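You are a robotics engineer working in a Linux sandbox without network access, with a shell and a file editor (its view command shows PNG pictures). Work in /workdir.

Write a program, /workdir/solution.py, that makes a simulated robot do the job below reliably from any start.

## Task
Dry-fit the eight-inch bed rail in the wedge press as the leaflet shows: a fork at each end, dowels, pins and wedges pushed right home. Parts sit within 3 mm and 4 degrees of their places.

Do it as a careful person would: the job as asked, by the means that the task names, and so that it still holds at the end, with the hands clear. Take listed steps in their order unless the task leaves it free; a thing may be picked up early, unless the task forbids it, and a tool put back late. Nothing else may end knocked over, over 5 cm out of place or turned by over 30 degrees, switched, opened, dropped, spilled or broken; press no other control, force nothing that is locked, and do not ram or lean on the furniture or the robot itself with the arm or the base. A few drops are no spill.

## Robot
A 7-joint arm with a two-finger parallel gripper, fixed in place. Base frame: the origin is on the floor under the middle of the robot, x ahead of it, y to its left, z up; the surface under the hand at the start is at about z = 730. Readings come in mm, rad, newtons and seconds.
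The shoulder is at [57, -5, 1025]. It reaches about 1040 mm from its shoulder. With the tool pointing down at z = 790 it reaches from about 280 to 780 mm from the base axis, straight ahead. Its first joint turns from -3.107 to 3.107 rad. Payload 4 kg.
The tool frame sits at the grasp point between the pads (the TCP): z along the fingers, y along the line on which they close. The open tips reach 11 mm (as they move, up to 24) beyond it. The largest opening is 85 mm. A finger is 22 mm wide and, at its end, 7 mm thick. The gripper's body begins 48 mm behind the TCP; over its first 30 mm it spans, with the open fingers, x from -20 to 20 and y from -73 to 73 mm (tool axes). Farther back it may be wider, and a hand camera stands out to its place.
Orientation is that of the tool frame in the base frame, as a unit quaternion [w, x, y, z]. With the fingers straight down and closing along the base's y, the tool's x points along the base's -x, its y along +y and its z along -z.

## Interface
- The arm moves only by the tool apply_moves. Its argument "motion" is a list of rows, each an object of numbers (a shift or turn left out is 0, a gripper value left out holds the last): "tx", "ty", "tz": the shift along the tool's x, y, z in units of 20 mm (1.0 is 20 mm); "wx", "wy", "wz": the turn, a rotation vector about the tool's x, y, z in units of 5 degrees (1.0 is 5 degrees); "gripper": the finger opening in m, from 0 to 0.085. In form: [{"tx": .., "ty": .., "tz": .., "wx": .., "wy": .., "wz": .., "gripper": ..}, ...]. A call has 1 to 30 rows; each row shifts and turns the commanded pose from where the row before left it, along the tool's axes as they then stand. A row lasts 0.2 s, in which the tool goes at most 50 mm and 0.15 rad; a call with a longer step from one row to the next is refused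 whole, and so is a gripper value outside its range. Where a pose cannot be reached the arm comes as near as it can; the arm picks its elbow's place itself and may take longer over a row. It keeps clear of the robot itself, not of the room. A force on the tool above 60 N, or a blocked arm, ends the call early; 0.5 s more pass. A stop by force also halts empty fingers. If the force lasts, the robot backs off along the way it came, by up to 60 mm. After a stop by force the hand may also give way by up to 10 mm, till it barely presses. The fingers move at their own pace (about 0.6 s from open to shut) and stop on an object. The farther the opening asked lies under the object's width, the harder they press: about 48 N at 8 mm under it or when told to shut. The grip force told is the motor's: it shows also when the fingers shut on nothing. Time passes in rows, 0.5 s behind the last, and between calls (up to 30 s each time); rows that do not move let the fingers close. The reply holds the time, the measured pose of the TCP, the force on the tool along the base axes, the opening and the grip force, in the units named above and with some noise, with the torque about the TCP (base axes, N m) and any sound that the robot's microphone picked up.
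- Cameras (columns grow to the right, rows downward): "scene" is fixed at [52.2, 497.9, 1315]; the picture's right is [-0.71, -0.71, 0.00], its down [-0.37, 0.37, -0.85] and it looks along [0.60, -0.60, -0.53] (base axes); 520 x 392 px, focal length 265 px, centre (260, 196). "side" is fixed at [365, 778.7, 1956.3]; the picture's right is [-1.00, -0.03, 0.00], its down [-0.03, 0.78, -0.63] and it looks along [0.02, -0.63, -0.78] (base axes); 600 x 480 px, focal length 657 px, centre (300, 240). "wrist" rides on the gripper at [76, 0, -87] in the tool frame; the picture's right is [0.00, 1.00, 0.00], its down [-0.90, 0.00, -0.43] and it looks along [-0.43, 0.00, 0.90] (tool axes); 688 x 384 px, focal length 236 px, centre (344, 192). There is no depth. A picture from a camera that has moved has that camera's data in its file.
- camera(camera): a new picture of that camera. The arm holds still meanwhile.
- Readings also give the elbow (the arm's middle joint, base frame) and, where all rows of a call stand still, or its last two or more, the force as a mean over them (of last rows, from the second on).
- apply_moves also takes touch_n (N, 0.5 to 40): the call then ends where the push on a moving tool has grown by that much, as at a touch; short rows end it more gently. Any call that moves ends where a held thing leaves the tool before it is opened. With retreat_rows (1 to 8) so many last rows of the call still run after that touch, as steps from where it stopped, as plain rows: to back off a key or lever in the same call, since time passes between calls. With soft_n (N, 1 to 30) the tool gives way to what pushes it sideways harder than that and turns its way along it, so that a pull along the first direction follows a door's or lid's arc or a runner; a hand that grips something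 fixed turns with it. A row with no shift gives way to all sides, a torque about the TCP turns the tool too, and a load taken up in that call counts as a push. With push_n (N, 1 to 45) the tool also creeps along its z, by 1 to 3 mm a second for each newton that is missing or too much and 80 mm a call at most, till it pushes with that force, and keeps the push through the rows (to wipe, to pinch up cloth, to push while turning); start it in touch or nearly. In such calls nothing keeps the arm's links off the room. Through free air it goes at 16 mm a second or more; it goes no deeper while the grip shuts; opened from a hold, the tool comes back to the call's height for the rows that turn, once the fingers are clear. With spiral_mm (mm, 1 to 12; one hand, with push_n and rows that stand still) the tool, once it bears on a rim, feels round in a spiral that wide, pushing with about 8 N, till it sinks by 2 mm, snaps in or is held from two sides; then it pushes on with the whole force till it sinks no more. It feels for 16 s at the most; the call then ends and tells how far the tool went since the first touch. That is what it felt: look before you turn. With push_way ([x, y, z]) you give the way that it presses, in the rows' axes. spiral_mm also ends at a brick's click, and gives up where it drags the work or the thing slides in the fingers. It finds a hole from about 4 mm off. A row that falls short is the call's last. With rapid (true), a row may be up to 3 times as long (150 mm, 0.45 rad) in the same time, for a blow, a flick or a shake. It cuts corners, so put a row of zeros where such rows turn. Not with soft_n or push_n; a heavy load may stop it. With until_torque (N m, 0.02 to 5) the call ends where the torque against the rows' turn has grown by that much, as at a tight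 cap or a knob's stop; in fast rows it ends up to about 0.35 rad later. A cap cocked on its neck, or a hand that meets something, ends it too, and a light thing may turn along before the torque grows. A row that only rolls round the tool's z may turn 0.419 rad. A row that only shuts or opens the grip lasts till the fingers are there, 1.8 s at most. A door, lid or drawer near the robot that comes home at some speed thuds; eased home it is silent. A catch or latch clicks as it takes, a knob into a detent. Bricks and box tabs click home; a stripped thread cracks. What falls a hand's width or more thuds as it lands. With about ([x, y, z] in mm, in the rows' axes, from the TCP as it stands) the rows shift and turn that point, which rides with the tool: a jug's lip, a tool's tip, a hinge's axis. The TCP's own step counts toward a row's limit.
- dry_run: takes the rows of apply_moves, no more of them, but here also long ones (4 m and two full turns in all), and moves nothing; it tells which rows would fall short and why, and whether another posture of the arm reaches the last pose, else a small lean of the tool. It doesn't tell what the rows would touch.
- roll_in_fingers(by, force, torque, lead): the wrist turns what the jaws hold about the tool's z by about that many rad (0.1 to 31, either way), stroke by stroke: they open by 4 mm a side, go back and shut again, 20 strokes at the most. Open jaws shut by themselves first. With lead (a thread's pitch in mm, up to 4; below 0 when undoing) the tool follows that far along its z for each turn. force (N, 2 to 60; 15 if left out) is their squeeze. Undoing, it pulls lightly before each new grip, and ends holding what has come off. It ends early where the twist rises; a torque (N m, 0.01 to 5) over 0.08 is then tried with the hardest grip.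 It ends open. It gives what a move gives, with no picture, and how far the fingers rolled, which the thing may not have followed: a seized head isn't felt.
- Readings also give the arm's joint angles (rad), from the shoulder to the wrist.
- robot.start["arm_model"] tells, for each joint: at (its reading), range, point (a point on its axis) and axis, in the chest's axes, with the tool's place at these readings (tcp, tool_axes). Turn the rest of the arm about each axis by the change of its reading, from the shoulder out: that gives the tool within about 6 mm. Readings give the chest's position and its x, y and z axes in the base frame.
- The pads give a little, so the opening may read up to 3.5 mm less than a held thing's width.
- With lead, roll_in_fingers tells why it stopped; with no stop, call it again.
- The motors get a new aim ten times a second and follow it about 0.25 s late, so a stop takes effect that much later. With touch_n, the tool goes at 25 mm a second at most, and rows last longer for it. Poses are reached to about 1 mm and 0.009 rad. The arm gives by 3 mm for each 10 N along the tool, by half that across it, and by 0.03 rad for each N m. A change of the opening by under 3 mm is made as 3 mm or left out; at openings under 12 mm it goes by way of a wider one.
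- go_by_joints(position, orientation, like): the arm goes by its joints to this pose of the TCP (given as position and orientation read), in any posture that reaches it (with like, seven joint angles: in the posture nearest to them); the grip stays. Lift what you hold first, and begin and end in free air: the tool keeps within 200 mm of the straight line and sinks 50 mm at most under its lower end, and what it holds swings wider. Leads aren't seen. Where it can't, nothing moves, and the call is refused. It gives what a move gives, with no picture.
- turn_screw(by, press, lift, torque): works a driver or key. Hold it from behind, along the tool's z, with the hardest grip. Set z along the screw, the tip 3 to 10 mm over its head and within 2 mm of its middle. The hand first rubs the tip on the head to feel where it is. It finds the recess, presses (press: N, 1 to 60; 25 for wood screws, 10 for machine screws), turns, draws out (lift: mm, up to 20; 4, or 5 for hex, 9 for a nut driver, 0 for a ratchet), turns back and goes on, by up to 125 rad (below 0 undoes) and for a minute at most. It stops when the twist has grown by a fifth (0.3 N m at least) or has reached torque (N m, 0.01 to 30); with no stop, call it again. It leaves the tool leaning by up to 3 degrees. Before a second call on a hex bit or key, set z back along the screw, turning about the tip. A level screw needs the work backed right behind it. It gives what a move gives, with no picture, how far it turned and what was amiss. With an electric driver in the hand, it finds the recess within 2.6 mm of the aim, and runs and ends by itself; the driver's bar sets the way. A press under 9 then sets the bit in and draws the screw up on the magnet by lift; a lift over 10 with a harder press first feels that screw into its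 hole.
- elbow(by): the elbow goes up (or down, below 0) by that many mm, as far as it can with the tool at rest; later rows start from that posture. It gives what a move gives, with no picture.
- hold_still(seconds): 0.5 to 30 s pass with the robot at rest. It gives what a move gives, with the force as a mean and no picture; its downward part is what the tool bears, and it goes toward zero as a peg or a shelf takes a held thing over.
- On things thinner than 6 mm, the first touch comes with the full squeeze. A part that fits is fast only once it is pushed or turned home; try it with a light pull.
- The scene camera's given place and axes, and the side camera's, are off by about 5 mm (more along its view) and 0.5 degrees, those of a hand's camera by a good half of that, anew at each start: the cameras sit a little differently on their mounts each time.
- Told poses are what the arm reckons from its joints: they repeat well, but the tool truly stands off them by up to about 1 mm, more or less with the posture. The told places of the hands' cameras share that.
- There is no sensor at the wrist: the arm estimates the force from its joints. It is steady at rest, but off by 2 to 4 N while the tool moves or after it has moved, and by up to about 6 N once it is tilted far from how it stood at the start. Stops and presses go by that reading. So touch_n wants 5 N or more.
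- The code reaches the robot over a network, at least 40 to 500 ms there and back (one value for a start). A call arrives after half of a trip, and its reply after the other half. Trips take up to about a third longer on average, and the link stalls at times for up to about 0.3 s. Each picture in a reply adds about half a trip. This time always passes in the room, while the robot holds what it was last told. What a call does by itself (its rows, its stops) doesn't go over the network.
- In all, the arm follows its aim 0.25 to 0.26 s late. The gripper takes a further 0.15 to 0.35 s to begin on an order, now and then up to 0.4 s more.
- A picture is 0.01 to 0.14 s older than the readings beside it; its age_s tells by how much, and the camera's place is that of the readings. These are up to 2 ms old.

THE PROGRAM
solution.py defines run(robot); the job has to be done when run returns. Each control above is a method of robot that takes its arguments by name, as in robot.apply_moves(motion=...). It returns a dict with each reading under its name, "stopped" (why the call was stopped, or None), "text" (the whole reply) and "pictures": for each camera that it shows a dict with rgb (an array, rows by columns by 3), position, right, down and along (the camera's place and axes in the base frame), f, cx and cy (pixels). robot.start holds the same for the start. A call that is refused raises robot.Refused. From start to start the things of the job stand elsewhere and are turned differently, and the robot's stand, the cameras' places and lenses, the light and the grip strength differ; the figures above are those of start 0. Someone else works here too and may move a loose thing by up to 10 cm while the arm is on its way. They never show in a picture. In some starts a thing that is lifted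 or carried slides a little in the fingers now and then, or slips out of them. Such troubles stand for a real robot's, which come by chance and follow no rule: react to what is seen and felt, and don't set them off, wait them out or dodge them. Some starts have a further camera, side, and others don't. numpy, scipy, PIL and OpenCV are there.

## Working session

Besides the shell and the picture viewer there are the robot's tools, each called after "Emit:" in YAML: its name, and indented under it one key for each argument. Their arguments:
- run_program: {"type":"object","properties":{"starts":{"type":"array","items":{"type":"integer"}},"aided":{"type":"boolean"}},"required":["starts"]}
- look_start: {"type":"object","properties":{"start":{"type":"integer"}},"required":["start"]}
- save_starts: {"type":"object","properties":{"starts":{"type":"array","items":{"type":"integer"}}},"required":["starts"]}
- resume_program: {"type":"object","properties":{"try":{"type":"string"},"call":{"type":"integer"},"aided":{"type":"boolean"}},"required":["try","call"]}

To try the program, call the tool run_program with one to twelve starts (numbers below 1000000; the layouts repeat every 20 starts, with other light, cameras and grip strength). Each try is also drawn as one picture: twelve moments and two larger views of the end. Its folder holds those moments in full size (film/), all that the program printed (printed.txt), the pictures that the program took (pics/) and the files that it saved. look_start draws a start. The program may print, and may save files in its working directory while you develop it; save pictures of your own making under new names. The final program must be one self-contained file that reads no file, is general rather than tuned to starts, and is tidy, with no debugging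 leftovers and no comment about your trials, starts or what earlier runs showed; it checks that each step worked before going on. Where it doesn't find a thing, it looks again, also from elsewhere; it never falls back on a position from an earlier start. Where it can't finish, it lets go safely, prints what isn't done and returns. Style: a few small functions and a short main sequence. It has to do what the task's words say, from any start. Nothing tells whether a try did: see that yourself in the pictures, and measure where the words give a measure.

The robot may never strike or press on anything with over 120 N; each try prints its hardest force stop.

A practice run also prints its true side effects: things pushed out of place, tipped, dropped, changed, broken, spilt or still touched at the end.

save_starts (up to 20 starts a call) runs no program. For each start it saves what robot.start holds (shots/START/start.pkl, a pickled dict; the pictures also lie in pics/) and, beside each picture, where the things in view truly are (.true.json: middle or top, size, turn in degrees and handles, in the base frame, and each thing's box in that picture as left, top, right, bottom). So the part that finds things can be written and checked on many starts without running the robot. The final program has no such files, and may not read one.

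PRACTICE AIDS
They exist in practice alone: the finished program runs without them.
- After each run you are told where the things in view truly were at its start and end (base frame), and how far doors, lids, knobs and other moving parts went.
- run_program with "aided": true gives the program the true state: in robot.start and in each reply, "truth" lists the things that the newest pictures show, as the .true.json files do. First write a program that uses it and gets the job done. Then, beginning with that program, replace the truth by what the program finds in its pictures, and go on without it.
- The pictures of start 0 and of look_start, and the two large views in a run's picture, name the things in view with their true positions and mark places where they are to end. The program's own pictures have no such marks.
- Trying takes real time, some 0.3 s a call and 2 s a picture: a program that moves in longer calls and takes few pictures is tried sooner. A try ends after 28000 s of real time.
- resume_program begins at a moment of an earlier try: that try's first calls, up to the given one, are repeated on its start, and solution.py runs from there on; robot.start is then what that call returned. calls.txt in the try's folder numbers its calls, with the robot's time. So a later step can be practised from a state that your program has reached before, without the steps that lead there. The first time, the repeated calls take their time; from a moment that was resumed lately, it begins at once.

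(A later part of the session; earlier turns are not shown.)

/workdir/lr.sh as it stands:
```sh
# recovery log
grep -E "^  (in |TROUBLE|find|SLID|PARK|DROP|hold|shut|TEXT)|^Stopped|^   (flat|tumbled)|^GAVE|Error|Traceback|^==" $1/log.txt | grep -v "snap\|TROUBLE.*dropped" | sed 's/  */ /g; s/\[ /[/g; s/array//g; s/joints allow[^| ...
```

Emit:
run_program:
  starts: [200,202,203,204,205,206,209,211,213,215,216,218]
  aided: true

```text
start 200: the program ran to its end; ended at 986 s after 603 calls; force stops 2, the hardest at 60 N; side effects: none; picture: runs/035_start200/film.png
truly, at the start (base frame, mm): wide cherry board middle [445.0, 296.0, 805.0], turned 0.0 degrees; narrow cherry board middle [445.0, 224.0, 773.0], turned 0.0 degrees; shouldered batten middle [268.0, -85.0, 741.0], turned -90.0 degrees; walnut fork middle [396.0, -468.0, 782.0], turned 128.0 degrees; steel pin middle [445.0, -344.0, 755.0], turned -90.0 degrees; red wedge middle [371.0, -20.0, 740.0], turned 98.0 degrees; walnut fork middle [484.0, -497.0, 782.0], turned -67.0 degrees; steel pin middle [445.0, -397.0, 755.0], turned -90.0 degrees; red wedge middle [361.0, -191.0, 740.0], turned -109.0 degrees; fluted dowel middle [298.0, -346.0, 756.0], turned -90.0 degrees; fluted dowel middle [298.0, -390.0, 756.0], turned -90.0 degrees; fluted dowel middle [298.0, -434.0, 756.0], turned -90.0 degrees; fluted dowel middle [342.0, -346.0, 756.0], turned -90.0 degrees; fluted dowel middle [342.0, -390.0, 756.0], turned -90.0 degrees; fluted dowel middle [342.0, -434.0, 756.0], turned -90.0 degrees
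truly, at the end (base frame, mm): wide cherry board middle [467.0, -65.0, 815.0], turned -90.0 degrees; narrow cherry board middle [467.0, -66.0, 916.0], turned -90.0 degrees; shouldered batten middle [467.0, -64.0, 976.0], turned -90.0 degrees; walnut fork middle [468.0, 65.0, 913.0], turned -90.0 degrees; steel pin middle [460.0, 107.0, 1003.0], turned -90.0 degrees; red wedge middle [468.0, -233.0, 997.0], turned -90.0 degrees; walnut fork middle [467.0, -194.0, 913.0], turned -90.0 degrees; steel pin middle [460.0, -238.0, 1003.0], turned -90.0 degrees; red wedge middle [467.0, 103.0, 997.0], turned 90.0 degrees; fluted dowel middle [467.0, -185.0, 881.0], turned 60.0 degrees; fluted dowel middle [467.0, -137.0, 881.0], turned -30.0 degrees; fluted dowel middle [467.0, -89.0, 881.0], turned -90.0 degrees; fluted dowel middle [467.0, 55.0, 881.0], turned -61.0 degrees; fluted dowel middle [467.0, 7.0, 881.0], turned -150.0 degrees; fluted dowel middle [467.0, -41.0, 881.0], turned 180.0 degrees; rail leaflet middle [641.0, -476.0, 863.0], turned -91.0 degrees

start 202: the program ran to its end; ended at 5658 s after 2681 calls; force stops 0; side effects: none; picture: runs/035_start202/film.png
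truly, at the start (base frame, mm): wide cherry board middle [701.0, -70.0, 805.0], turned -45.0 degrees; narrow cherry board middle [650.0, -121.0, 773.0], turned -45.0 degrees; shouldered batten middle [349.0, -193.0, 741.0], turned -135.0 degrees; walnut fork middle [106.0, -602.0, 782.0], turned -115.0 degrees; steel pin middle [249.0, -522.0, 755.0], turned -135.0 degrees; red wedge middle [463.0, -169.0, 740.0], turned 25.0 degrees; walnut fork middle [176.0, -664.0, 782.0], turned -133.0 degrees; steel pin middle [211.0, -560.0, 755.0], turned -135.0 degrees; red wedge middle [277.0, -351.0, 740.0], turned -140.0 degrees; fluted dowel middle [143.0, -420.0, 756.0], turned -135.0 degrees; fluted dowel middle [112.0, -451.0, 756.0], turned -135.0 degrees; fluted dowel middle [81.0, -482.0, 756.0], turned -135.0 degrees; fluted dowel middle [174.0, -451.0, 756.0], turned -135.0 degrees; fluted dowel middle [143.0, -482.0, 756.0], turned -135.0 degrees; fluted dowel middle [112.0, -513.0, 756.0], turned -135.0 degrees
truly, at the end (base frame, mm): wide cherry board middle [529.0, -418.0, 767.0], turned 44.0 degrees; narrow cherry board middle [650.0, -121.0, 773.0], turned -45.0 degrees; shouldered batten middle [349.0, -193.0, 741.0], turned -135.0 degrees; walnut fork middle [106.0, -602.0, 782.0], turned -115.0 degrees; steel pin middle [249.0, -522.0, 755.0], turned -135.0 degrees; red wedge middle [463.0, -169.0, 740.0], turned 25.0 degrees; walnut fork middle [176.0, -664.0, 782.0], turned -133.0 degrees; steel pin middle [211.0, -560.0, 755.0], turned -135.0 degrees; red wedge middle [277.0, -351.0, 740.0], turned -140.0 degrees; fluted dowel middle [143.0, -420.0, 756.0], turned -135.0 degrees; fluted dowel middle [112.0, -451.0, 756.0], turned -135.0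 degrees; fluted dowel middle [81.0, -482.0, 756.0], turned -135.0 degrees; fluted dowel middle [174.0, -451.0, 756.0], turned -135.0 degrees; fluted dowel middle [143.0, -482.0, 756.0], turned -135.0 degrees; fluted dowel middle [112.0, -513.0, 756.0], turned -135.0 degrees
Stopped: the wide board doesn't go home. Not fitted: wide board, dowel, dowel, dowel, dowel, dowel, dowel, narrow board, fork, fork, batten, pin, pin, wedge, wedge.

start 203: the program crashed; ended at 1007 s after 525 calls; force stops 1, the hardest at 60 N; side effects: none; picture: runs/035_start203/film.png
truly, at the start (base frame, mm): wide cherry board middle [630.0, -141.0, 805.0], turned -45.0 degrees; narrow cherry board middle [579.0, -192.0, 773.0], turned -45.0 degrees; shouldered batten middle [277.0, -270.0, 741.0], turned -136.0 degrees; walnut fork middle [46.0, -688.0, 782.0], turned -125.0 degrees; steel pin middle [178.0, -593.0, 755.0], turned -135.0 degrees; red wedge middle [384.0, -250.0, 740.0], turned -133.0 degrees; walnut fork middle [102.0, -740.0, 782.0], turned -138.0 degrees; steel pin middle [140.0, -630.0, 755.0], turned -135.0 degrees; red wedge middle [188.0, -504.0, 740.0], turned 114.0 degrees; fluted dowel middle [72.0, -491.0, 756.0], turned -135.0 degrees; fluted dowel middle [41.0, -522.0, 756.0], turned -135.0 degrees; fluted dowel middle [10.0, -553.0, 756.0], turned -135.0 degrees; fluted dowel middle [103.0, -522.0, 756.0], turned -135.0 degrees; fluted dowel middle [72.0, -553.0, 756.0], turned -135.0 degrees; fluted dowel middle [41.0, -584.0, 756.0], turned -135.0 degrees
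truly, at the end (base frame, mm): wide cherry board middle [390.0, -412.0, 815.0], turned -135.0 degrees; narrow cherry board middle [579.0, -192.0, 773.0], turned -45.0 degrees; shouldered batten middle [277.0, -270.0, 741.0], turned -136.0 degrees; walnut fork middle [46.0, -688.0, 782.0], turned -125.0 degrees; steel pin middle [178.0, -593.0, 755.0], turned -135.0 degrees; red wedge middle [384.0, -250.0, 740.0], turned -133.0 degrees; walnut fork middle [102.0, -740.0, 782.0], turned -138.0 degrees; steel pin middle [140.0, -630.0, 755.0], turned -135.0 degrees; red wedge middle [188.0, -504.0, 740.0], turned 114.0 degrees; fluted dowel middle [305.0, -497.0, 881.0], turned -19.0 degrees; fluted dowel middle [41.0, -532.0, 760.0], turned 62.0 degrees; fluted dowel middle [10.0, -553.0, 756.0], turned -135.0 degrees; fluted dowel middle [475.0, -327.0, 881.0], turned -105.0 degrees; fluted dowel middle [72.0, -553.0, 756.0], turned -135.0 degrees; fluted dowel middle [41.0, -584.0, 756.0], turned -135.0 degrees; rail leaflet middle [251.0, -790.0, 863.0], turned -135.0 degrees
Traceback (most recent call last):
  File "solution.py", line 1553, in run
    _run(Tap(robot))
    ~~~~^^^^^^^^^^^^
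  File "solution.py", line 1466, in run
    complete(cell, left[0])
    ~~~~~~~~^^^^^^^^^^^^^^^
  File "solution.py", line 1550, in complete
    _complete(c,s); mark(c,i+1)
    ~~~~~~~~~^^^^^
  File "solution.py", line 1437, in complete
    fill(cell, seat)
    ~~~~^^^^^^^^^^^^
  File "solution.py", line 1406, in fill
    find(cell, part)
    ~~~~^^^^^^^^^^^^
  File "solution.py", line 1541, in find
    try: _find(c,part)
         ~~~~~^^^^^^^^
  File "solution.py", line 1156, in find
    for sighting in sightings(cell, part, places, former) if best[0] < 0.3 else ():
                    ^^^^^^^^^^^^^^^^^^^^^^^^^^^^^^^^^^^^^^^^^^^^^^^^^^^^^^^^^^^^^^
  File "solution.py", line 1138, in sightings
    for fits in candidates(cell, part, views, place, former) if far else ():
                ^^^^^^^^^^^^^^^^^^^^^^^^^^^^^^^^^^^^^^^^^^^^^^^^^^^^^^^^^^^
  File "solution.py", line 1129, in candidates
    yield sight.ranked(part, views, sight.tumbled(part, views, places), (5, 5, 5, 10, 10, 10), 30)
                                    ~~~~~~~~~~~~~^^^^^^^^^^^^^^^^^^^^^
  File "solution.py", line 741, in tumbled
    hits = layers.take(index[some, None] + self.stencil(part, view), mode="clip")
                                           ~~~~~~~~~~~~^^^^^^^^^^^^
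  File "solution.py", line 718, in stencil
    chosen = np.searchsorted(lengths, (np.arange(32) + 0.5) / 32 * lengths[-1])
                                                                   ~~~~~~~^^^^
IndexError: index -1 is out of bounds for axis 0 with size 0

start 204: the program ran to its end; ended at 1069 s after 665 calls; force stops 0; side effects: none; picture: runs/035_start204/film.png
truly, at the start (base frame, mm): wide cherry board middle [595.0, -35.0, 805.0], turned -45.0 degrees; narrow cherry board middle [544.0, -85.0, 773.0], turned -45.0 degrees; shouldered batten middle [239.0, -193.0, 741.0], turned -132.0 degrees; walnut fork middle [-15.0, -549.0, 782.0], turned -111.0 degrees; steel pin middle [143.0, -487.0, 755.0], turned -135.0 degrees; red wedge middle [341.0, -177.0, 740.0], turned 45.0 degrees; walnut fork middle [36.0, -594.0, 782.0], turned -147.0 degrees; steel pin middle [105.0, -524.0, 755.0], turned -135.0 degrees; red wedge middle [261.0, -263.0, 740.0], turned -130.0 degrees; fluted dowel middle [37.0, -385.0, 756.0], turned -135.0 degrees; fluted dowel middle [6.0, -416.0, 756.0], turned -135.0 degrees; fluted dowel middle [-25.0, -447.0, 756.0], turned -135.0 degrees; fluted dowel middle [68.0, -416.0, 756.0], turned -135.0 degrees; fluted dowel middle [37.0, -447.0, 756.0], turned -135.0 degrees; fluted dowel middle [6.0, -478.0, 756.0], turned -135.0 degrees
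truly, at the end (base frame, mm): wide cherry board middle [355.0, -306.0, 815.0], turned -135.0 degrees; narrow cherry board middle [355.0, -306.0, 916.0], turned -135.0 degrees; shouldered batten middle [355.0, -306.0, 976.0], turned -135.0 degrees; walnut fork middle [447.0, -214.0, 913.0], turned 45.0 degrees; steel pin middle [229.0, -423.0, 1003.0], turned -135.0 degrees; red wedge middle [474.0, -186.0, 997.0], turned 45.0 degrees; walnut fork middle [265.0, -396.0, 913.0], turned -135.0 degrees; steel pin middle [472.0, -179.0, 1003.0], turned -135.0 degrees; red wedge middle [237.0, -425.0, 997.0], turned -135.0 degrees; fluted dowel middle [270.0, -391.0, 881.0], turned 16.0 degrees; fluted dowel middle [304.0, -357.0, 881.0], turned -76.0 degrees; fluted dowel middle [338.0, -323.0, 881.0], turned -135.0 degrees; fluted dowel middle [440.0, -221.0, 881.0], turned -105.0 degrees; fluted dowel middle [406.0, -255.0, 881.0], turned 164.0 degrees; fluted dowel middle [372.0, -289.0, 881.0], turned 46.0 degrees; rail leaflet middle [157.0, -760.0, 863.0], turned -135.0 degrees

start 205: the program ran to its end; ended at 864 s after 582 calls; force stops 1, the hardest at 60 N; side effects: none; picture: runs/035_start205/film.png
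truly, at the start (base frame, mm): wide cherry board middle [665.0, -35.0, 805.0], turned -45.0 degrees; narrow cherry board middle [614.0, -86.0, 773.0], turned -45.0 degrees; shouldered batten middle [260.0, -201.0, 741.0], turned 48.0 degrees; walnut fork middle [87.0, -546.0, 782.0], turned -117.0 degrees; steel pin middle [213.0, -487.0, 755.0], turned -135.0 degrees; red wedge middle [408.0, -157.0, 740.0], turned 38.0 degrees; walnut fork middle [159.0, -616.0, 782.0], turned -124.0 degrees; steel pin middle [176.0, -524.0, 755.0], turned -135.0 degrees; red wedge middle [325.0, -258.0, 740.0], turned -136.0 degrees; fluted dowel middle [107.0, -385.0, 756.0], turned -135.0 degrees; fluted dowel middle [76.0, -416.0, 756.0], turned -135.0 degrees; fluted dowel middle [45.0, -447.0, 756.0], turned -135.0 degrees; fluted dowel middle [139.0, -416.0, 756.0], turned -135.0 degrees; fluted dowel middle [107.0, -447.0, 756.0], turned -135.0 degrees; fluted dowel middle [76.0, -478.0, 756.0], turned -135.0 degrees
truly, at the end (base frame, mm): wide cherry board middle [425.0, -306.0, 815.0], turned 45.0 degrees; narrow cherry board middle [425.0, -305.0, 916.0], turned 45.0 degrees; shouldered batten middle [426.0, -306.0, 976.0], turned -135.0 degrees; walnut fork middle [516.0, -215.0, 913.0], turned 45.0 degrees; steel pin middle [543.0, -179.0, 1003.0], turned -135.0 degrees; red wedge middle [545.0, -187.0, 997.0], turned 45.0 degrees; walnut fork middle [334.0, -397.0, 913.0], turned -135.0 degrees; steel pin middle [299.0, -423.0, 1003.0], turned -135.0 degrees; red wedge middle [307.0, -424.0, 997.0], turned -135.0 degrees; fluted dowel middle [341.0, -391.0, 881.0], turned 15.0 degrees; fluted dowel middle [375.0, -357.0, 881.0], turned -74.0 degrees; fluted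 dowel middle [442.0, -289.0, 881.0], turned 45.0 degrees; fluted dowel middle [510.0, -221.0, 881.0], turned -104.0 degrees; fluted dowel middle [476.0, -255.0, 881.0], turned 164.0 degrees; fluted dowel middle [409.0, -323.0, 881.0], turned -45.0 degrees; rail leaflet middle [243.0, -731.0, 863.0], turned -135.0 degrees

start 206: the program ran to its end; ended at 925 s after 611 calls; force stops 0; side effects: none; picture: runs/035_start206/film.png
truly, at the start (base frame, mm): wide cherry board middle [495.0, 396.0, 805.0], turned 0.0 degrees; narrow cherry board middle [495.0, 324.0, 773.0], turned 0.0 degrees; shouldered batten middle [319.0, 33.0, 741.0], turned -91.0 degrees; walnut fork middle [366.0, -391.0, 782.0], turned -94.0 degrees; steel pin middle [495.0, -243.0, 755.0], turned -90.0 degrees; red wedge middle [410.0, 23.0, 740.0], turned 91.0 degrees; walnut fork middle [485.0, -386.0, 782.0], turned -72.0 degrees; steel pin middle [495.0, -297.0, 755.0], turned -90.0 degrees; red wedge middle [403.0, -130.0, 740.0], turned -125.0 degrees; fluted dowel middle [348.0, -290.0, 756.0], turned -90.0 degrees; fluted dowel middle [348.0, -334.0, 756.0], turned -90.0 degrees; fluted dowel middle [392.0, -334.0, 756.0], turned -90.0 degrees
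truly, at the end (base frame, mm): wide cherry board middle [517.0, 35.0, 815.0], turned 90.0 degrees; narrow cherry board middle [517.0, 35.0, 916.0], turned 90.0 degrees; shouldered batten middle [517.0, 35.0, 976.0], turned -90.0 degrees; walnut fork middle [517.0, -93.0, 913.0], turned -90.0 degrees; steel pin middle [511.0, 208.0, 1003.0], turned -90.0 degrees; red wedge middle [517.0, 203.0, 997.0], turned 90.0 degrees; walnut fork middle [517.0, 164.0, 913.0], turned 90.0 degrees; steel pin middle [511.0, -138.0, 1003.0], turned -90.0 degrees; red wedge middle [517.0, -133.0, 997.0], turned -90.0 degrees; rail leaflet middle [692.0, -372.0, 863.0], turned -92.0 degrees

start 209: the program ran to its end; ended at 975 s after 687 calls; force stops 1, the hardest at 60 N; side effects: none; picture: runs/035_start209/film.png
truly, at the start (base frame, mm): wide cherry board middle [595.0, -105.0, 805.0], turned -45.0 degrees; narrow cherry board middle [658.0, -99.0, 765.0], turned -46.0 degrees; shouldered batten middle [252.0, -243.0, 741.0], turned -140.0 degrees; walnut fork middle [60.0, -612.0, 782.0], turned -140.0 degrees; steel pin middle [143.0, -557.0, 755.0], turned -135.0 degrees; red wedge middle [339.0, -252.0, 740.0], turned 43.0 degrees; walnut fork middle [6.0, -641.0, 782.0], turned -158.0 degrees; steel pin middle [105.0, -595.0, 755.0], turned -135.0 degrees; red wedge middle [219.0, -378.0, 740.0], turned -140.0 degrees; fluted dowel middle [37.0, -455.0, 756.0], turned -135.0 degrees; fluted dowel middle [6.0, -486.0, 756.0], turned -135.0 degrees; fluted dowel middle [-25.0, -518.0, 756.0], turned -135.0 degrees; fluted dowel middle [68.0, -486.0, 756.0], turned -135.0 degrees; fluted dowel middle [37.0, -518.0, 756.0], turned -135.0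 degrees; fluted dowel middle [6.0, -549.0, 756.0], turned -135.0 degrees
truly, at the end (base frame, mm): wide cherry board middle [355.0, -376.0, 815.0], turned -135.0 degrees; narrow cherry board middle [356.0, -376.0, 916.0], turned -135.0 degrees; shouldered batten middle [355.0, -377.0, 976.0], turned -135.0 degrees; walnut fork middle [447.0, -284.0, 913.0], turned 45.0 degrees; steel pin middle [473.0, -250.0, 1003.0], turned -135.0 degrees; red wedge middle [475.0, -258.0, 997.0], turned 45.0 degrees; walnut fork middle [264.0, -467.0, 913.0], turned -135.0 degrees; steel pin middle [228.0, -494.0, 1003.0], turned -135.0 degrees; red wedge middle [237.0, -496.0, 997.0], turned -135.0 degrees; fluted dowel middle [270.0, -460.0, 881.0], turned 15.0 degrees; fluted dowel middle [304.0, -427.0, 881.0], turned -74.0 degrees; fluted dowel middle [338.0, -393.0, 881.0], turned -134.0 degrees; fluted dowel middle [440.0, -291.0, 881.0], turned -105.0 degrees; fluted dowel middle [406.0, -325.0, 881.0], turned 165.0 degrees; fluted dowel middle [372.0, -359.0, 881.0], turned 135.0 degrees; rail leaflet middle [172.0, -802.0, 863.0], turned -135.0 degrees

start 211: the program ran to its end; ended at 892 s after 609 calls; force stops 0; side effects: none; picture: runs/035_start211/film.png
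truly, at the start (base frame, mm): wide cherry board middle [445.0, 346.0, 805.0], turned 0.0 degrees; narrow cherry board middle [624.0, 44.0, 765.0], turned 83.0 degrees; shouldered batten middle [276.0, 28.0, 741.0], turned -89.0 degrees; walnut fork middle [366.0, -439.0, 782.0], turned -84.0 degrees; steel pin middle [445.0, -294.0, 755.0], turned -90.0 degrees; red wedge middle [348.0, 143.0, 740.0], turned 117.0 degrees; walnut fork middle [431.0, -414.0, 782.0], turned -94.0 degrees; steel pin middle [445.0, -347.0, 755.0], turned -90.0 degrees; red wedge middle [358.0, -168.0, 740.0], turned -114.0 degrees; fluted dowel middle [298.0, -296.0, 756.0], turned -90.0 degrees; fluted dowel middle [298.0, -340.0, 756.0], turned -90.0 degrees; fluted dowel middle [298.0, -384.0, 756.0], turned -90.0 degrees; fluted dowel middle [342.0, -296.0, 756.0], turned -90.0 degrees; fluted dowel middle [342.0, -340.0, 756.0], turned -90.0 degrees; fluted dowel middle [342.0, -384.0, 756.0], turned -90.0 degrees
truly, at the end (base frame, mm): wide cherry board middle [467.0, -14.0, 815.0], turned -90.0 degrees; narrow cherry board middle [467.0, -14.0, 916.0], turned -90.0 degrees; shouldered batten middle [467.0, -15.0, 976.0], turned 90.0 degrees; walnut fork middle [467.0, -145.0, 913.0], turned -90.0 degrees; steel pin middle [460.0, 157.0, 1003.0], turned -90.0 degrees; red wedge middle [468.0, -183.0, 997.0], turned -90.0 degrees; walnut fork middle [467.0, 114.0, 913.0], turned 90.0 degrees; steel pin middle [461.0, -188.0, 1003.0], turned -90.0 degrees; red wedge middle [466.0, 153.0, 997.0], turned 90.0 degrees; fluted dowel middle [467.0, -134.0, 881.0], turned 60.0 degrees; fluted dowel middle [467.0, -86.0, 881.0], turned -31.0 degrees; fluted dowel middle [467.0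, -38.0, 881.0], turned -90.0 degrees; fluted dowel middle [467.0, 106.0, 881.0], turned -60.0 degrees; fluted dowel middle [467.0, 58.0, 881.0], turned -151.0 degrees; fluted dowel middle [467.0, 10.0, 881.0], turned 60.0 degrees; rail leaflet middle [643.0, -421.0, 863.0], turned -89.0 degrees

start 213: the program ran to its end; ended at 1057 s after 736 calls; force stops 0; side effects: none; picture: runs/035_start213/film.png
truly, at the start (base frame, mm): wide cherry board middle [445.0, 296.0, 805.0], turned 0.0 degrees; narrow cherry board middle [445.0, 224.0, 773.0], turned 0.0 degrees; shouldered batten middle [304.0, -29.0, 741.0], turned -88.0 degrees; walnut fork middle [433.0, -501.0, 782.0], turned -107.0 degrees; steel pin middle [445.0, -344.0, 755.0], turned -90.0 degrees; red wedge middle [369.0, -131.0, 740.0], turned -74.0 degrees; walnut fork middle [498.0, -449.0, 782.0], turned -14.0 degrees; steel pin middle [445.0, -397.0, 755.0], turned -90.0 degrees; red wedge middle [379.0, -242.0, 740.0], turned 66.0 degrees; fluted dowel middle [298.0, -346.0, 756.0], turned -90.0 degrees; fluted dowel middle [298.0, -390.0, 756.0], turned -90.0 degrees; fluted dowel middle [298.0, -434.0, 756.0], turned -90.0 degrees; fluted dowel middle [342.0, -346.0, 756.0], turned -90.0 degrees; fluted dowel middle [342.0, -390.0, 756.0], turned -90.0 degrees; fluted dowel middle [342.0, -434.0, 756.0], turned -90.0 degrees
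truly, at the end (base frame, mm): wide cherry board middle [467.0, -65.0, 815.0], turned -90.0 degrees; narrow cherry board middle [467.0, -65.0, 916.0], turned -90.0 degrees; shouldered batten middle [468.0, -65.0, 976.0], turned -90.0 degrees; walnut fork middle [467.0, -193.0, 913.0], turned -90.0 degrees; steel pin middle [460.0, 108.0, 1003.0], turned 90.0 degrees; red wedge middle [468.0, -233.0, 997.0], turned -90.0 degrees; walnut fork middle [467.0, 65.0, 913.0], turned 91.0 degrees; steel pin middle [461.0, -238.0, 1003.0], turned -90.0 degrees; red wedge middle [467.0, 103.0, 997.0], turned 90.0 degrees; fluted dowel middle [467.0, -185.0, 881.0], turned 61.0 degrees; fluted dowel middle [467.0, -137.0, 881.0], turned -30.0 degrees; fluted dowel middle [467.0, -89.0, 881.0], turned -91.0 degrees; fluted dowel middle [467.0, 55.0, 881.0], turned -59.0 degrees; fluted dowel middle [467.0, 7.0, 881.0], turned -150.0 degrees; fluted dowel middle [467.0, -41.0, 881.0], turned -91.0 degrees; rail leaflet middle [646.0, -496.0, 863.0], turned -90.0 degrees

start 215: the program ran to its end; ended at 1386 s after 918 calls; force stops 0; side effects: none; picture: runs/035_start215/film.png
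truly, at the start (base frame, mm): wide cherry board middle [395.0, 296.0, 805.0], turned 0.0 degrees; narrow cherry board middle [395.0, 224.0, 773.0], turned 0.0 degrees; shouldered batten middle [229.0, -52.0, 741.0], turned -87.0 degrees; walnut fork middle [381.0, -471.0, 782.0], turned -129.0 degrees; steel pin middle [395.0, -343.0, 755.0], turned -90.0 degrees; red wedge middle [317.0, -19.0, 740.0], turned -55.0 degrees; walnut fork middle [451.0, -497.0, 782.0], turned -101.0 degrees; steel pin middle [395.0, -397.0, 755.0], turned -90.0 degrees; red wedge middle [313.0, -209.0, 740.0], turned 100.0 degrees; fluted dowel middle [248.0, -346.0, 756.0], turned -90.0 degrees; fluted dowel middle [248.0, -390.0, 756.0], turned -90.0 degrees; fluted dowel middle [248.0, -434.0, 756.0], turned -90.0 degrees; fluted dowel middle [292.0, -346.0, 756.0], turned -90.0 degrees; fluted dowel middle [292.0, -390.0, 756.0], turned -90.0 degrees; fluted dowel middle [292.0, -434.0, 756.0], turned -90.0 degrees
truly, at the end (base frame, mm): wide cherry board middle [417.0, -66.0, 815.0], turned -90.0 degrees; narrow cherry board middle [417.0, -66.0, 916.0], turned -90.0 degrees; shouldered batten middle [417.0, -65.0, 976.0], turned -90.0 degrees; walnut fork middle [417.0, 63.0, 913.0], turned 90.0 degrees; steel pin middle [410.0, 108.0, 1003.0], turned -90.0 degrees; red wedge middle [417.0, -233.0, 997.0], turned -90.0 degrees; walnut fork middle [417.0, -194.0, 913.0], turned -90.0 degrees; steel pin middle [410.0, -238.0, 1003.0], turned 85.0 degrees; red wedge middle [416.0, 103.0, 997.0], turned 90.0 degrees; fluted dowel middle [417.0, -186.0, 881.0], turned 60.0 degrees; fluted dowel middle [417.0, -138.0, 881.0], turned 151.0 degrees; fluted dowel middle [417.0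, -90.0, 881.0], turned -90.0 degrees; fluted dowel middle [417.0, 54.0, 881.0], turned -61.0 degrees; fluted dowel middle [417.0, 6.0, 881.0], turned -150.0 degrees; fluted dowel middle [417.0, -42.0, 881.0], turned -48.0 degrees; rail leaflet middle [595.0, -528.0, 863.0], turned -90.0 degrees

start 216: the program ran to its end; ended at 934 s after 667 calls; force stops 1, the hardest at 60 N; side effects: none; picture: runs/035_start216/film.png
truly, at the start (base frame, mm): wide cherry board middle [445.0, 296.0, 805.0], turned 0.0 degrees; narrow cherry board middle [445.0, 224.0, 773.0], turned 0.0 degrees; shouldered batten middle [285.0, -69.0, 741.0], turned -93.0 degrees; walnut fork middle [423.0, -490.0, 782.0], turned -18.0 degrees; steel pin middle [445.0, -344.0, 755.0], turned -90.0 degrees; red wedge middle [353.0, -4.0, 740.0], turned -85.0 degrees; walnut fork middle [493.0, -449.0, 782.0], turned -67.0 degrees; steel pin middle [445.0, -397.0, 755.0], turned -90.0 degrees; red wedge middle [355.0, -193.0, 740.0], turned -83.0 degrees; fluted dowel middle [298.0, -346.0, 756.0], turned -90.0 degrees; fluted dowel middle [298.0, -390.0, 756.0], turned -90.0 degrees; fluted dowel middle [298.0, -434.0, 756.0], turned -90.0 degrees; fluted dowel middle [342.0, -346.0, 756.0], turned -90.0 degrees; fluted dowel middle [342.0, -390.0, 756.0], turned -90.0 degrees; fluted dowel middle [342.0, -434.0, 756.0], turned -90.0 degrees
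truly, at the end (base frame, mm): wide cherry board middle [467.0, -64.0, 815.0], turned -90.0 degrees; narrow cherry board middle [467.0, -65.0, 916.0], turned 90.0 degrees; shouldered batten middle [467.0, -65.0, 976.0], turned -90.0 degrees; walnut fork middle [467.0, -194.0, 913.0], turned -90.0 degrees; steel pin middle [461.0, 108.0, 1003.0], turned -90.0 degrees; red wedge middle [467.0, 103.0, 997.0], turned 90.0 degrees; walnut fork middle [467.0, 63.0, 913.0], turned 90.0 degrees; steel pin middle [460.0, -238.0, 1003.0], turned 90.0 degrees; red wedge middle [467.0, -233.0, 997.0], turned -90.0 degrees; fluted dowel middle [467.0, -184.0, 881.0], turned 105.0 degrees; fluted dowel middle [467.0, -136.0, 881.0], turned -31.0 degrees; fluted dowel middle [467.0, -88.0, 881.0], turned -90.0 degrees; fluted dowel middle [467.0, 56.0, 881.0], turned -58.0 degrees; fluted dowel middle [467.0, 8.0, 881.0], turned -150.0 degrees; fluted dowel middle [467.0, -40.0, 881.0], turned -89.0 degrees; rail leaflet middle [646.0, -523.0, 863.0], turned -91.0 degrees

start 218: the program ran to its end; ended at 1028 s after 625 calls; force stops 2, the hardest at 60 N; side effects: none; picture: runs/035_start218/film.png
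truly, at the start (base frame, mm): wide cherry board middle [495.0, 296.0, 805.0], turned 0.0 degrees; narrow cherry board middle [604.0, 88.0, 765.0], turned -72.0 degrees; shouldered batten middle [355.0, -47.0, 741.0], turned -91.0 degrees; walnut fork middle [400.0, -501.0, 782.0], turned -77.0 degrees; steel pin middle [495.0, -344.0, 755.0], turned -90.0 degrees; red wedge middle [416.0, 52.0, 740.0], turned 97.0 degrees; walnut fork middle [470.0, -485.0, 782.0], turned -86.0 degrees; steel pin middle [495.0, -397.0, 755.0], turned -90.0 degrees; red wedge middle [410.0, -161.0, 740.0], turned -84.0 degrees; fluted dowel middle [348.0, -346.0, 756.0], turned -90.0 degrees; fluted dowel middle [348.0, -390.0, 756.0], turned -90.0 degrees; fluted dowel middle [348.0, -434.0, 756.0], turned -90.0 degrees; fluted dowel middle [392.0, -346.0, 756.0], turned -90.0 degrees; fluted dowel middle [392.0, -390.0, 756.0], turned -90.0 degrees; fluted dowel middle [392.0, -434.0, 756.0], turned -90.0 degrees
truly, at the end (base frame, mm): wide cherry board middle [517.0, -66.0, 815.0], turned -90.0 degrees; narrow cherry board middle [517.0, -66.0, 916.0], turned -90.0 degrees; shouldered batten middle [516.0, -65.0, 976.0], turned -90.0 degrees; walnut fork middle [517.0, -193.0, 913.0], turned -90.0 degrees; steel pin middle [511.0, -238.0, 1003.0], turned -90.0 degrees; red wedge middle [516.0, -233.0, 997.0], turned -90.0 degrees; walnut fork middle [517.0, 63.0, 913.0], turned 90.0 degrees; steel pin middle [511.0, 108.0, 1003.0], turned -90.0 degrees; red wedge middle [517.0, 103.0, 997.0], turned 90.0 degrees; rail leaflet middle [689.0, -495.0, 863.0], turned -90.0 degrees
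```

```bash
cd /workdir; grep -v "ELBOW\|^   ->" runs/035_start202/log.txt | sed -n '/== 0/,$p' | cut -c1-220 | head -60
```

```text
== 0 call 46 t=83.1 cpu=36
  hold wide board 1.2 [-44.87  -0.08   0.11] 34
   sees 50 wide board 1.06 [-0.17 -0.25 -0.3  -0.01  0.    0.01]
   sees 54 wide board 1.04 [ 0.    0.28 -0.17  0.    0.   -0.06]
  shut 19.8 62.1 [ 0.2 -0.4 -1.1]
   true held 60 wide board [ 2.01  2.15 20.98] tilt 0
   grip 60 wide board 21.3 [ -0.27   0.04 -21.24  -0.    -0.04  -0.02] 19.8
  SLID 60 wide board 21.3
   true held 66 wide board [-1.09  0.83  9.02] tilt 1
   grip 66 wide board 9.4 [-0.08  0.05 -9.27  0.    0.07  0.05] 19.8
  SLID 66 wide board 9.4
   true held 68 wide board [-0.97  0.39  0.44] tilt 0
   grip 68 wide board 0.1 [-0.    0.03  0.    0.   -0.    0.01] 19.8
   true held 70 wide board [-0.58  0.79 -0.42] tilt 0
   grip 70 wide board 0.0 [-0.   -0.    0.01 -0.   -0.   -0.  ] 19.8
  mouth [ 1.48 -0.42  0.13 -0.06 -0.07  0.07]
   true held 72 wide board [-0.99  0.95 -0.04] tilt 1
   grip 72 wide board 0.1 [-0.   -0.   -0.03  0.    0.01  0.01] 19.8
  in wide board [0. 0. 0.] [-9.95 -3.01 26.23 -0.8   0.23 -0.54] [-1.7 -0.1 -3.7] stopped in row 2: th
  TROUBLE 74 the wide board has slipped out 0.0
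Trying again: the wide board has slipped out.
  TEXT 75 joints allow a turn about the tool's z of: [5.236, -2.269] | stopped in row 1: the held thing left the tool; the commanded pose is now the measured one [-0.87  0.62 -0.29  1.35  0.17  1.2   1.36]
  find truth [(array([  -8., -103.,   37.]), 115)]
  TROUBLE 75 the arm was stopped on its way: stopped in row 1: the held thing left the tool; the commanded pose is now the measured one 0.0
Trying again: the arm was stopped on its way: stopped in row 1: the held thing left the tool; the commanded pose is now the measured one.
   flat [(0.18, array([ -6., -75.,  67.])), (0.17, array([  -6., -158.,   71.])), (0.17, array([ -4., -77.,  67.]))]
   TRUE off 100 wide board [ 18.2  -21.33 -29.86] 44.0 115 [730.0, 804.0]
   TRUE off 104 wide board [ 18.2  -21.33 -29.86] 44.0 115 [730.0, 804.0]
   TRUE off 107 wide board [ 18.2  -21.33 -29.86] 44.0 115 [730.0, 804.0]
   TRUE off 110 wide board [ 18.2  -21.33 -29.86] 44.0 115 [730.0, 804.0]
  find 110 wide board 0.27 0.17 [ -4.7  -71.15  68.63] [0. 0. 1.]
   flat [(0.19, array([  19., -110.,   68.])), (0.18, array([ -29., -107.,   67.])), (0.18, array([-112.,  225.,   66.]))]
   TRUE off 141 wide board [-23.54 -14.65 -30.75] 44.0 115 [730.0, 804.0]
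   TRUE off 144 wide board [-23.54 -14.65 -30.75] 44.0 115 [730.0, 804.0]
   TRUE off 147 wide board [-23.54 -14.65 -30.75] 44.0 115 [730.0, 804.0]
   TRUE off 150 wide board [-23.54 -14.65 -30.75] 44.0 115 [730.0, 804.0]
  find 150 wide board 0.22 0.19 [  17.94 -108.82   67.88] [-0.  0.  1.]
   TRUE off 157 wide board [ 12.14  17.21 -30.01] 44.0 115 [730.0, 804.0]
   TRUE off 161 wide board [ 12.14  17.21 -30.01] 44.0 115 [730.0, 804.0]
   TRUE off 164 wide board [ 12.14  17.21 -30.01] 44.0 115 [730.0, 804.0]
   TRUE off 167 wide board [ 12.14  17.21 -30.01] 44.0 115 [730.0, 804.0]
  find 167 wide board 0.25 0.21 [ -31.16 -105.45   68.09] [-0.  0.  1.]
   flat [(0.21, array([ -20., -106.,   72.])), (0.17, array([-148.,  221.,   69.])), (0.11, array([-14., -62.,  65.]))]
   TRUE off 192 wide board [  6.34  10.7  -34.87] 44.0 115 [730.0, 804.0]
   TRUE off 195 wide board [  6.34  10.7  -34.87] 44.0 115 [730.0, 804.0]
   TRUE off 198 wide board [  6.34  10.7  -34.87] 44.0 115 [730.0, 804.0]
   TRUE off 201 wide board [  6.34  10.7  -34.87] 44.0 115 [730.0, 804.0]
  find 201 wide board 0.21 0 [ -18.34 -105.84   76.99] [-0. -0.  1.]
   flat [(0.27, array([ -7., -64.,  67.])), (0.26, array([ 48., -59.,  67.])), (0.23, array([  -8., -123.,   68.]))]
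   TRUE off 226 wide board [ 27.23 -28.8  -30.02] 44.0 115 [730.0, 804.0]
   TRUE off 229 wide board [ 27.23 -28.8  -30.02] 44.0 115 [730.0, 804.0]
   TRUE off 232 wide board [ 27.23 -28.8  -30.02] 44.0 115 [730.0, 804.0]
   TRUE off 235 wide board [ 27.23 -28.8  -30.02] 44.0 115 [730.0, 804.0]
  find 235 wide board 0.34 0.24 [ -7.66 -63.81  67.16] [ 0. -0.  1.]
   TRUE off 245 wide board [ -8.24 -70.94 -29.94] 44.0 115 [730.0, 804.0]
   TRUE off 249 wide board [ -8.24 -70.94 -29.94] 44.0 115 [730.0, 804.0]
   TRUE off 252 wide board [ -8.24 -70.94 -29.94] 44.0 115 [730.0, 804.0]
   TRUE off 256 wide board [ -8.24 -70.94 -29.94] 44.0 115 [730.0, 804.0]
  find 256 wide board 0.3 0.19 [ 50.03 -57.42  70.03] [-0. -0.  1.]
   flat [(0.13, array([-10., -58.,  70.])), (0.12, array([ 4., -2., 83.])), (0.11, array([-11., -70.,  68.]))]
```

View /workdir/runs/035_start202/film.png

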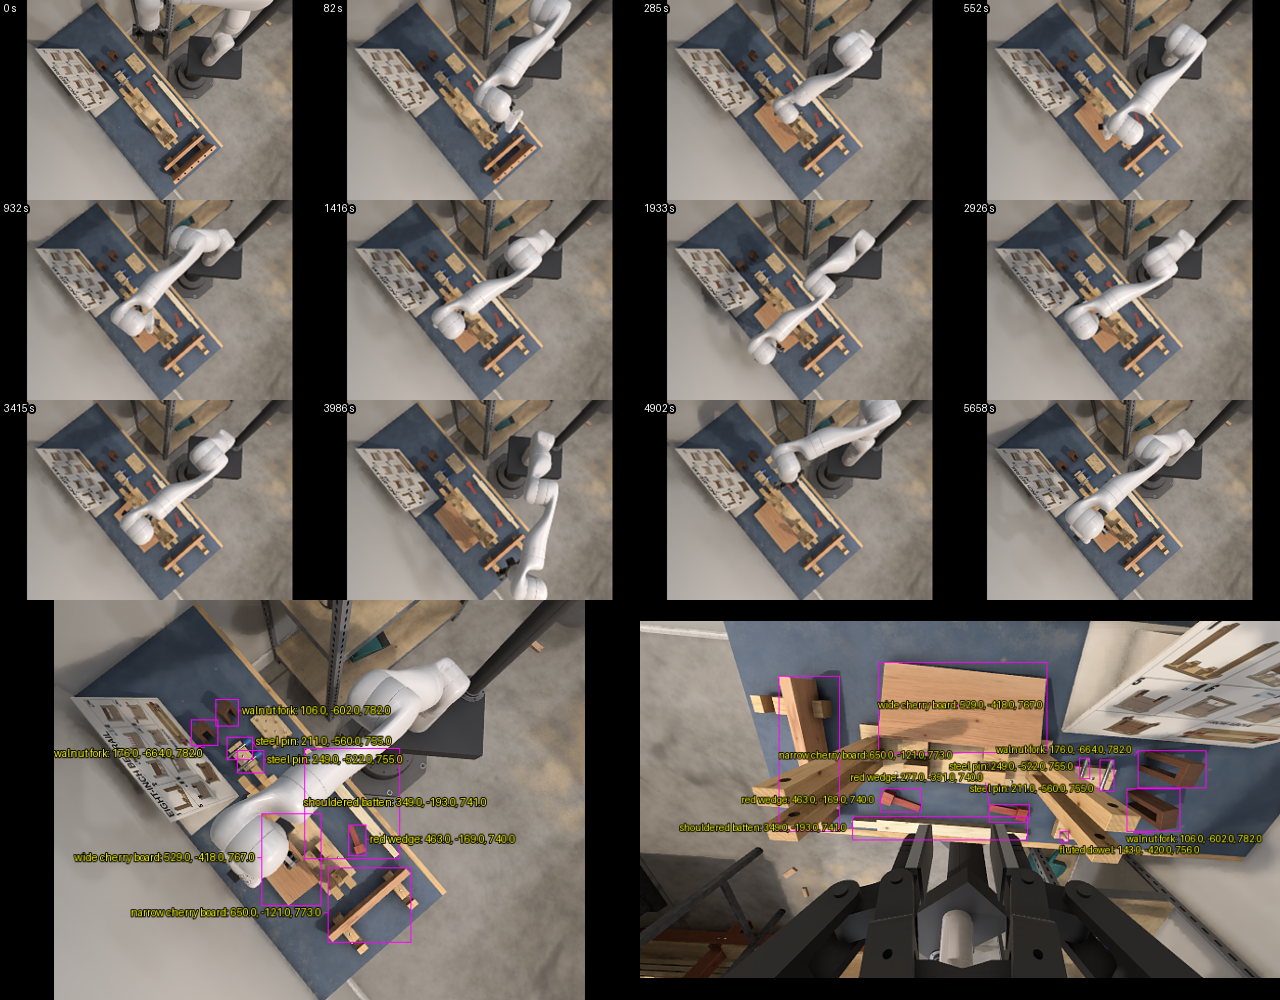

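```bash
cd /workdir && for d in runs/02[789]_* runs/031_* runs/032_* runs/033_* runs/035_*; do [ -f $d/log.txt ] && echo "$(basename $d): $(grep -E '^   grip |TROUBLE.*(left the tool|slipped)|^  shut' $d/log.txt | awk '/shut/{k=0; next} /TROUBLE/{printf "OUT@%s/%d ",$2,k; next} {k++; i=($4=="board")?5:4; if($i>1.8) printf "%s@%s/%d:%s ",$3,$2,k,$i}')"; done | cut -c1-250
```

```text
027_start100: narrow@281/2:5.6 fork@304/1:26.1 batten@349/2:3.0 
027_start102: wide@46/6:23.0 wide@51/8:20.8 wide@57/10:3.9 
027_start108: 
027_start117: 
028_start120: 
028_start122: 
028_start124: 
028_start125: 
029_start126: wide@53/7:3.9 wide@57/8:5.0 
029_start127: 
029_start130: OUT@98/1 
029_start133: OUT@99/1 OUT@215/0 
031_start161: narrow@306/2:7.5 
031_start167: narrow@296/2:5.6 
031_start168: narrow@318/2:8.7 
031_start172: wedge@492/2:2.2 
031_start174: 
031_start177: wedge@516/2:2.2 
032_start180: 
032_start183: 
032_start185: 
033_start186: wide@58/2:4.8 wide@67/6:16.2 narrow@1356/2:3.2 
033_start189: dowel@753/1:2.4 narrow@1156/2:8.2 fork@1199/1:2.0 fork@1423/2:2.1 OUT@1497/0 pin@1710/1:3.0 
033_start191: wide@59/2:5.8 fork@2711/2:2.4 fork@2770/3:4.5 
035_start200: 
035_start202: wide@60/1:21.3 wide@66/2:9.4 OUT@74/5 OUT@75/5 
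035_start203: OUT@190/1 
035_start204: 
035_start205: 
035_start206: 
035_start209: fork@407/2:3.7 wedge@556/2:3.1 wedge@671/2:4.5 
035_start211: 
035_start213: wedge@607/2:2.1 wedge@718/2:4.3 
035_start215: narrow@364/2:4.9 pin@516/1:3.2 wedge@896/1:1.9 
035_start216: OUT@366/1 batten@520/2:3.8 wedge@606/1:1.9 wedge@617/3:3.1 
035_start218: 
```

```bash
cd /workdir && sh lr.sh runs/035_start203 250 | sed -n '/== 3/,$p' | cut -c1-200; grep -n "TEXT" runs/035_start203/log.txt | cut -c1-250; for s in 213 215; do sh lr.sh runs/035_start$s | grep -v "^==" | grep -A6 -E "TROUBLE|PARK" | cut -c1-180; done
```

```text
 hold dowel 27.9 [-165.02 -20.02 -0.03] 24; shut 9.8 71.1 [-0.1 -0.5 0.4]; in dowel [0. 0. 0.] [-0.18 -1.48 14.31 -0.49 -0.19 0. ] == 3
 hold dowel 9.6 [-15.02 0. 0.03] 24; shut 9.8 72.0 [0.9 0.6 -0.1]; TEXT 190  heard: thud | stops so far: 1, the hardest at 60 N | stopped in row 8: the held thing left the tool; the commanded pose is 
 TROUBLE 190 the arm was stopped on its way: stopped in row 8: the held thing left the tool; the commanded pose is now the measured one 0.0
 flat [(0.1, ([-325., 169., 26.])), (0.06, ([-324., 167., 39.])), (0.0, ([-227., 223., 4.]))]
 flat [(0.34, ([-331., 162., 28.])), (0.32, ([-333., 162., 26.])), (0.26, ([-334., 166., 20.]))]
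 find 232 dowel 0.67 0 [-332.2 161.97 29.49] [-0.59 0. -0.8 ]
 find 258 dowel 0.65 0 [-332.2 162.22 29.93] [-0.6 0. 0.8]
 flat [(0.0, ([-210., 293., 265.])), (0.0, ([-321., -39., 269.])), (0.0, ([-217., 282., 255.]))]
 flat [(0.04, ([-327., 167., 38.])), (0.03, ([-327., 169., 25.])), (0.0, ([-361., 181., 4.]))]
 flat [(0.13, ([-346., 162., 29.])), (0.13, ([-361., 156., 25.])), (0.08, ([-335., 157., 26.]))]
 flat [(0.0, ([-354., -21., 165.])), (0.0, ([-336., 23., 162.])), (0.0, ([-361., -24., 159.]))]
 flat [(0.05, ([-327., 170., 25.])), (0.04, ([-329., 172., 39.])), (0.0, ([-381., 132., 5.]))]
 flat [(0.41, ([-331., 164., 26.])), (0.16, ([-342., 161., 27.])), (0.0, ([-297., -92., 40.]))]
 find 325 dowel 0.69 0 [-332.07 162.23 30.51] [-0.6 0. -0.8]
 flat [(0.0, ([-287., -109., 241.])), (0.0, ([-287., -110., 238.])), (0.0, ([-289., -101., 246.]))]
 flat [(0.16, ([-324., 166., 39.])), (0.12, ([-316., 171., 26.])), (0.02, ([-61., 219., 3.]))]
 flat [(0.2, ([29., 29., 33.])), (0.0, ([-20., -50., 19.])), (0.0, ([-9., -49., 22.]))]
 find 365 dowel 0.37 0 [28.99 26.31 28.6 ] [-0.66 -0.01 -0.76]
 flat [(0.0, ([-281., 78., 256.])), (0.0, ([-287., 70., 247.])), (0.0, ([-113., 224., 200.]))]
 flat [(0.06, ([36., -426., 5.])), (0.05, ([-321., 167., 25.])), (0.0, ([176., -51., 3.]))]
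 flat [(0.14, ([10., -46., 26.])), (0.13, ([161., -42., 26.])), (0.12, ([147., -45., 31.]))]
 flat [(0.0, ([-169., -170., 236.])), (0.0, ([-167., -168., 237.])), (0.0, ([-168., -171., 238.]))]
 flat [(0.16, ([-320., 166., 26.])), (0.14, ([-317., 164., 39.])), (0.0, ([271., 219., 2.]))]
 flat [(0.0, ([328., 112., 35.])), (0.0, ([330., 134., 27.])), (0.0, ([330., 134., 28.]))]
 flat [(0.36, ([139., -40., 164.])), (0.28, ([140., -39., 162.])), (0.0, ([-55., 108., 190.]))]
 find 418 dowel 0.35 0 [139.14 -40.6 163.32] [-0.54 -0. -0.84]
 find 436 dowel 0.34 0.18 [141.76 -37. 152.41] [-0.99 -0. 0.13]
 flat [(0.16, ([259., 155., 5.])), (0.0, ([349., -67., 5.])), (0.0, ([350., 114., 5.]))]
 flat [(0.09, ([159., -44., 25.])), (0.0, ([329., -74., 36.])), (0.0, ([328., 111., 39.]))]
 flat [(0.0, ([60., -82., 165.])), (0.0, ([60., -86., 186.])), (0.0, ([61., -81., 163.]))]
 flat [(0.08, ([-326., 169., 26.])), (0.02, ([-225., 236., 5.])), (0.01, ([-328., 169., 38.]))]
 flat [(0.33, ([-353., 147., 32.])), (0.29, ([-331., 165., 25.])), (0.24, ([-331., 165., 23.]))]
 find 499 dowel 0.45 0 [-353.27 148.08 29.79] [-0.78 0. 0.63]
 find 525 dowel 0.71 0 [-332.1 162.08 30.38] [-0.59 -0. -0.81]
 find truth [(([-332., 162., 30.]), 36)]
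70:  TEXT 126 joints allow a turn about the tool's z of: [5.585, -1.745] | heard: snap | stops so far: 1, the hardest at 60 N | stopped in row 1: the force on the tool passed its limit at 60 N (the readings are from after the stop); the commanded pos
106:  TEXT 190 joints allow a turn about the tool's z of: [5.061, -1.92] | heard: thud | stops so far: 1, the hardest at 60 N | stopped in row 8: the held thing left the tool; the commanded pose is now the measured one [-1.64  0.52 -0.05  1.14  0.03 
 PARK wedge [15.04 164.96 0.07] [0. 0. 1.]
 hold wedge 21.8 [-185.45 -10.05 -0.2 ] 38; shut 25.6 60.2 [2.4 0.3 3.9]; in wedge [0. 0. 0.] [-0.4 -0.09 0.4 0.12 -0.1 -0.2 ]  flat [(0.8, ([36., 156., 10.])), (0.79, ([36., 156.,
 find 588 wedge 0.92 0.75 [36.21 155.36 9.88] [-0. 0. 1.]
 find truth [(([34., 155., 10.]), 0)]
 hold wedge 11.9 [-116.42 10. 0. ] 46; shut 32.0 59.6 [2. -0.4 -0.9]; in wedge [0. 0. 0.] [17.42 0.41 0.73 0.19 -0.1 0.27] == 14
 PARK wedge [1.15 150. -0.07] [-0. 0. 1.]
 hold wedge 1.5 [-163.63 -0.12 -0.17] 38; shut 25.6 59.5 [2.4 0.1 0.6]; in wedge [0. 0. 0.] [-0.16 -0.01 0.54 0.18 0.01 -0.18]  flat [(0.66, ([-18., 149., 11.])), (0.65, ([-18., 14
 find 694 wedge 0.89 0.64 [-18.06 148.99 9.96] [-0. -0. 1.]
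 find truth [(([-20., 149., 10.]), 0)]
 hold wedge 12.2 [90.71 10. -0. ] 46; shut 32.0 60.1 [1.7 -0.1 -0.8]; SLID 718 wedge 4.3
 in wedge [0. 0. 0.] [-17.21 0.15 0.76 -0.11 0.06 -0.3 ] == 15
 PARK wedge [-98.85 150. 0.01] [0. -0. 1.]
 hold wedge 10.0 [-163.19 0.03 0.03] 38; shut 25.6 63.8 [-0.2 -0.5 1.5]; in wedge [0. 0. 0.] [-0.51 -0.52 -0.92 0.01 0.02 0.01]  flat [(0.71, ([-120., 158., 10.])), (0.71, ([-120.,
 find 880 wedge 0.87 0.68 [-120. 158.05 9.84] [-0. -0. 1.]
 find truth [(([-119., 157., 10.]), 0)]
 hold wedge 12.1 [71.79 10. -0. ] 46; shut 31.9 63.5 [1. -0.4 0.1]; in wedge [0. 0. 0.] [-17.74 0.15 0.64 0.05 0.1 -0.07] == 15
```

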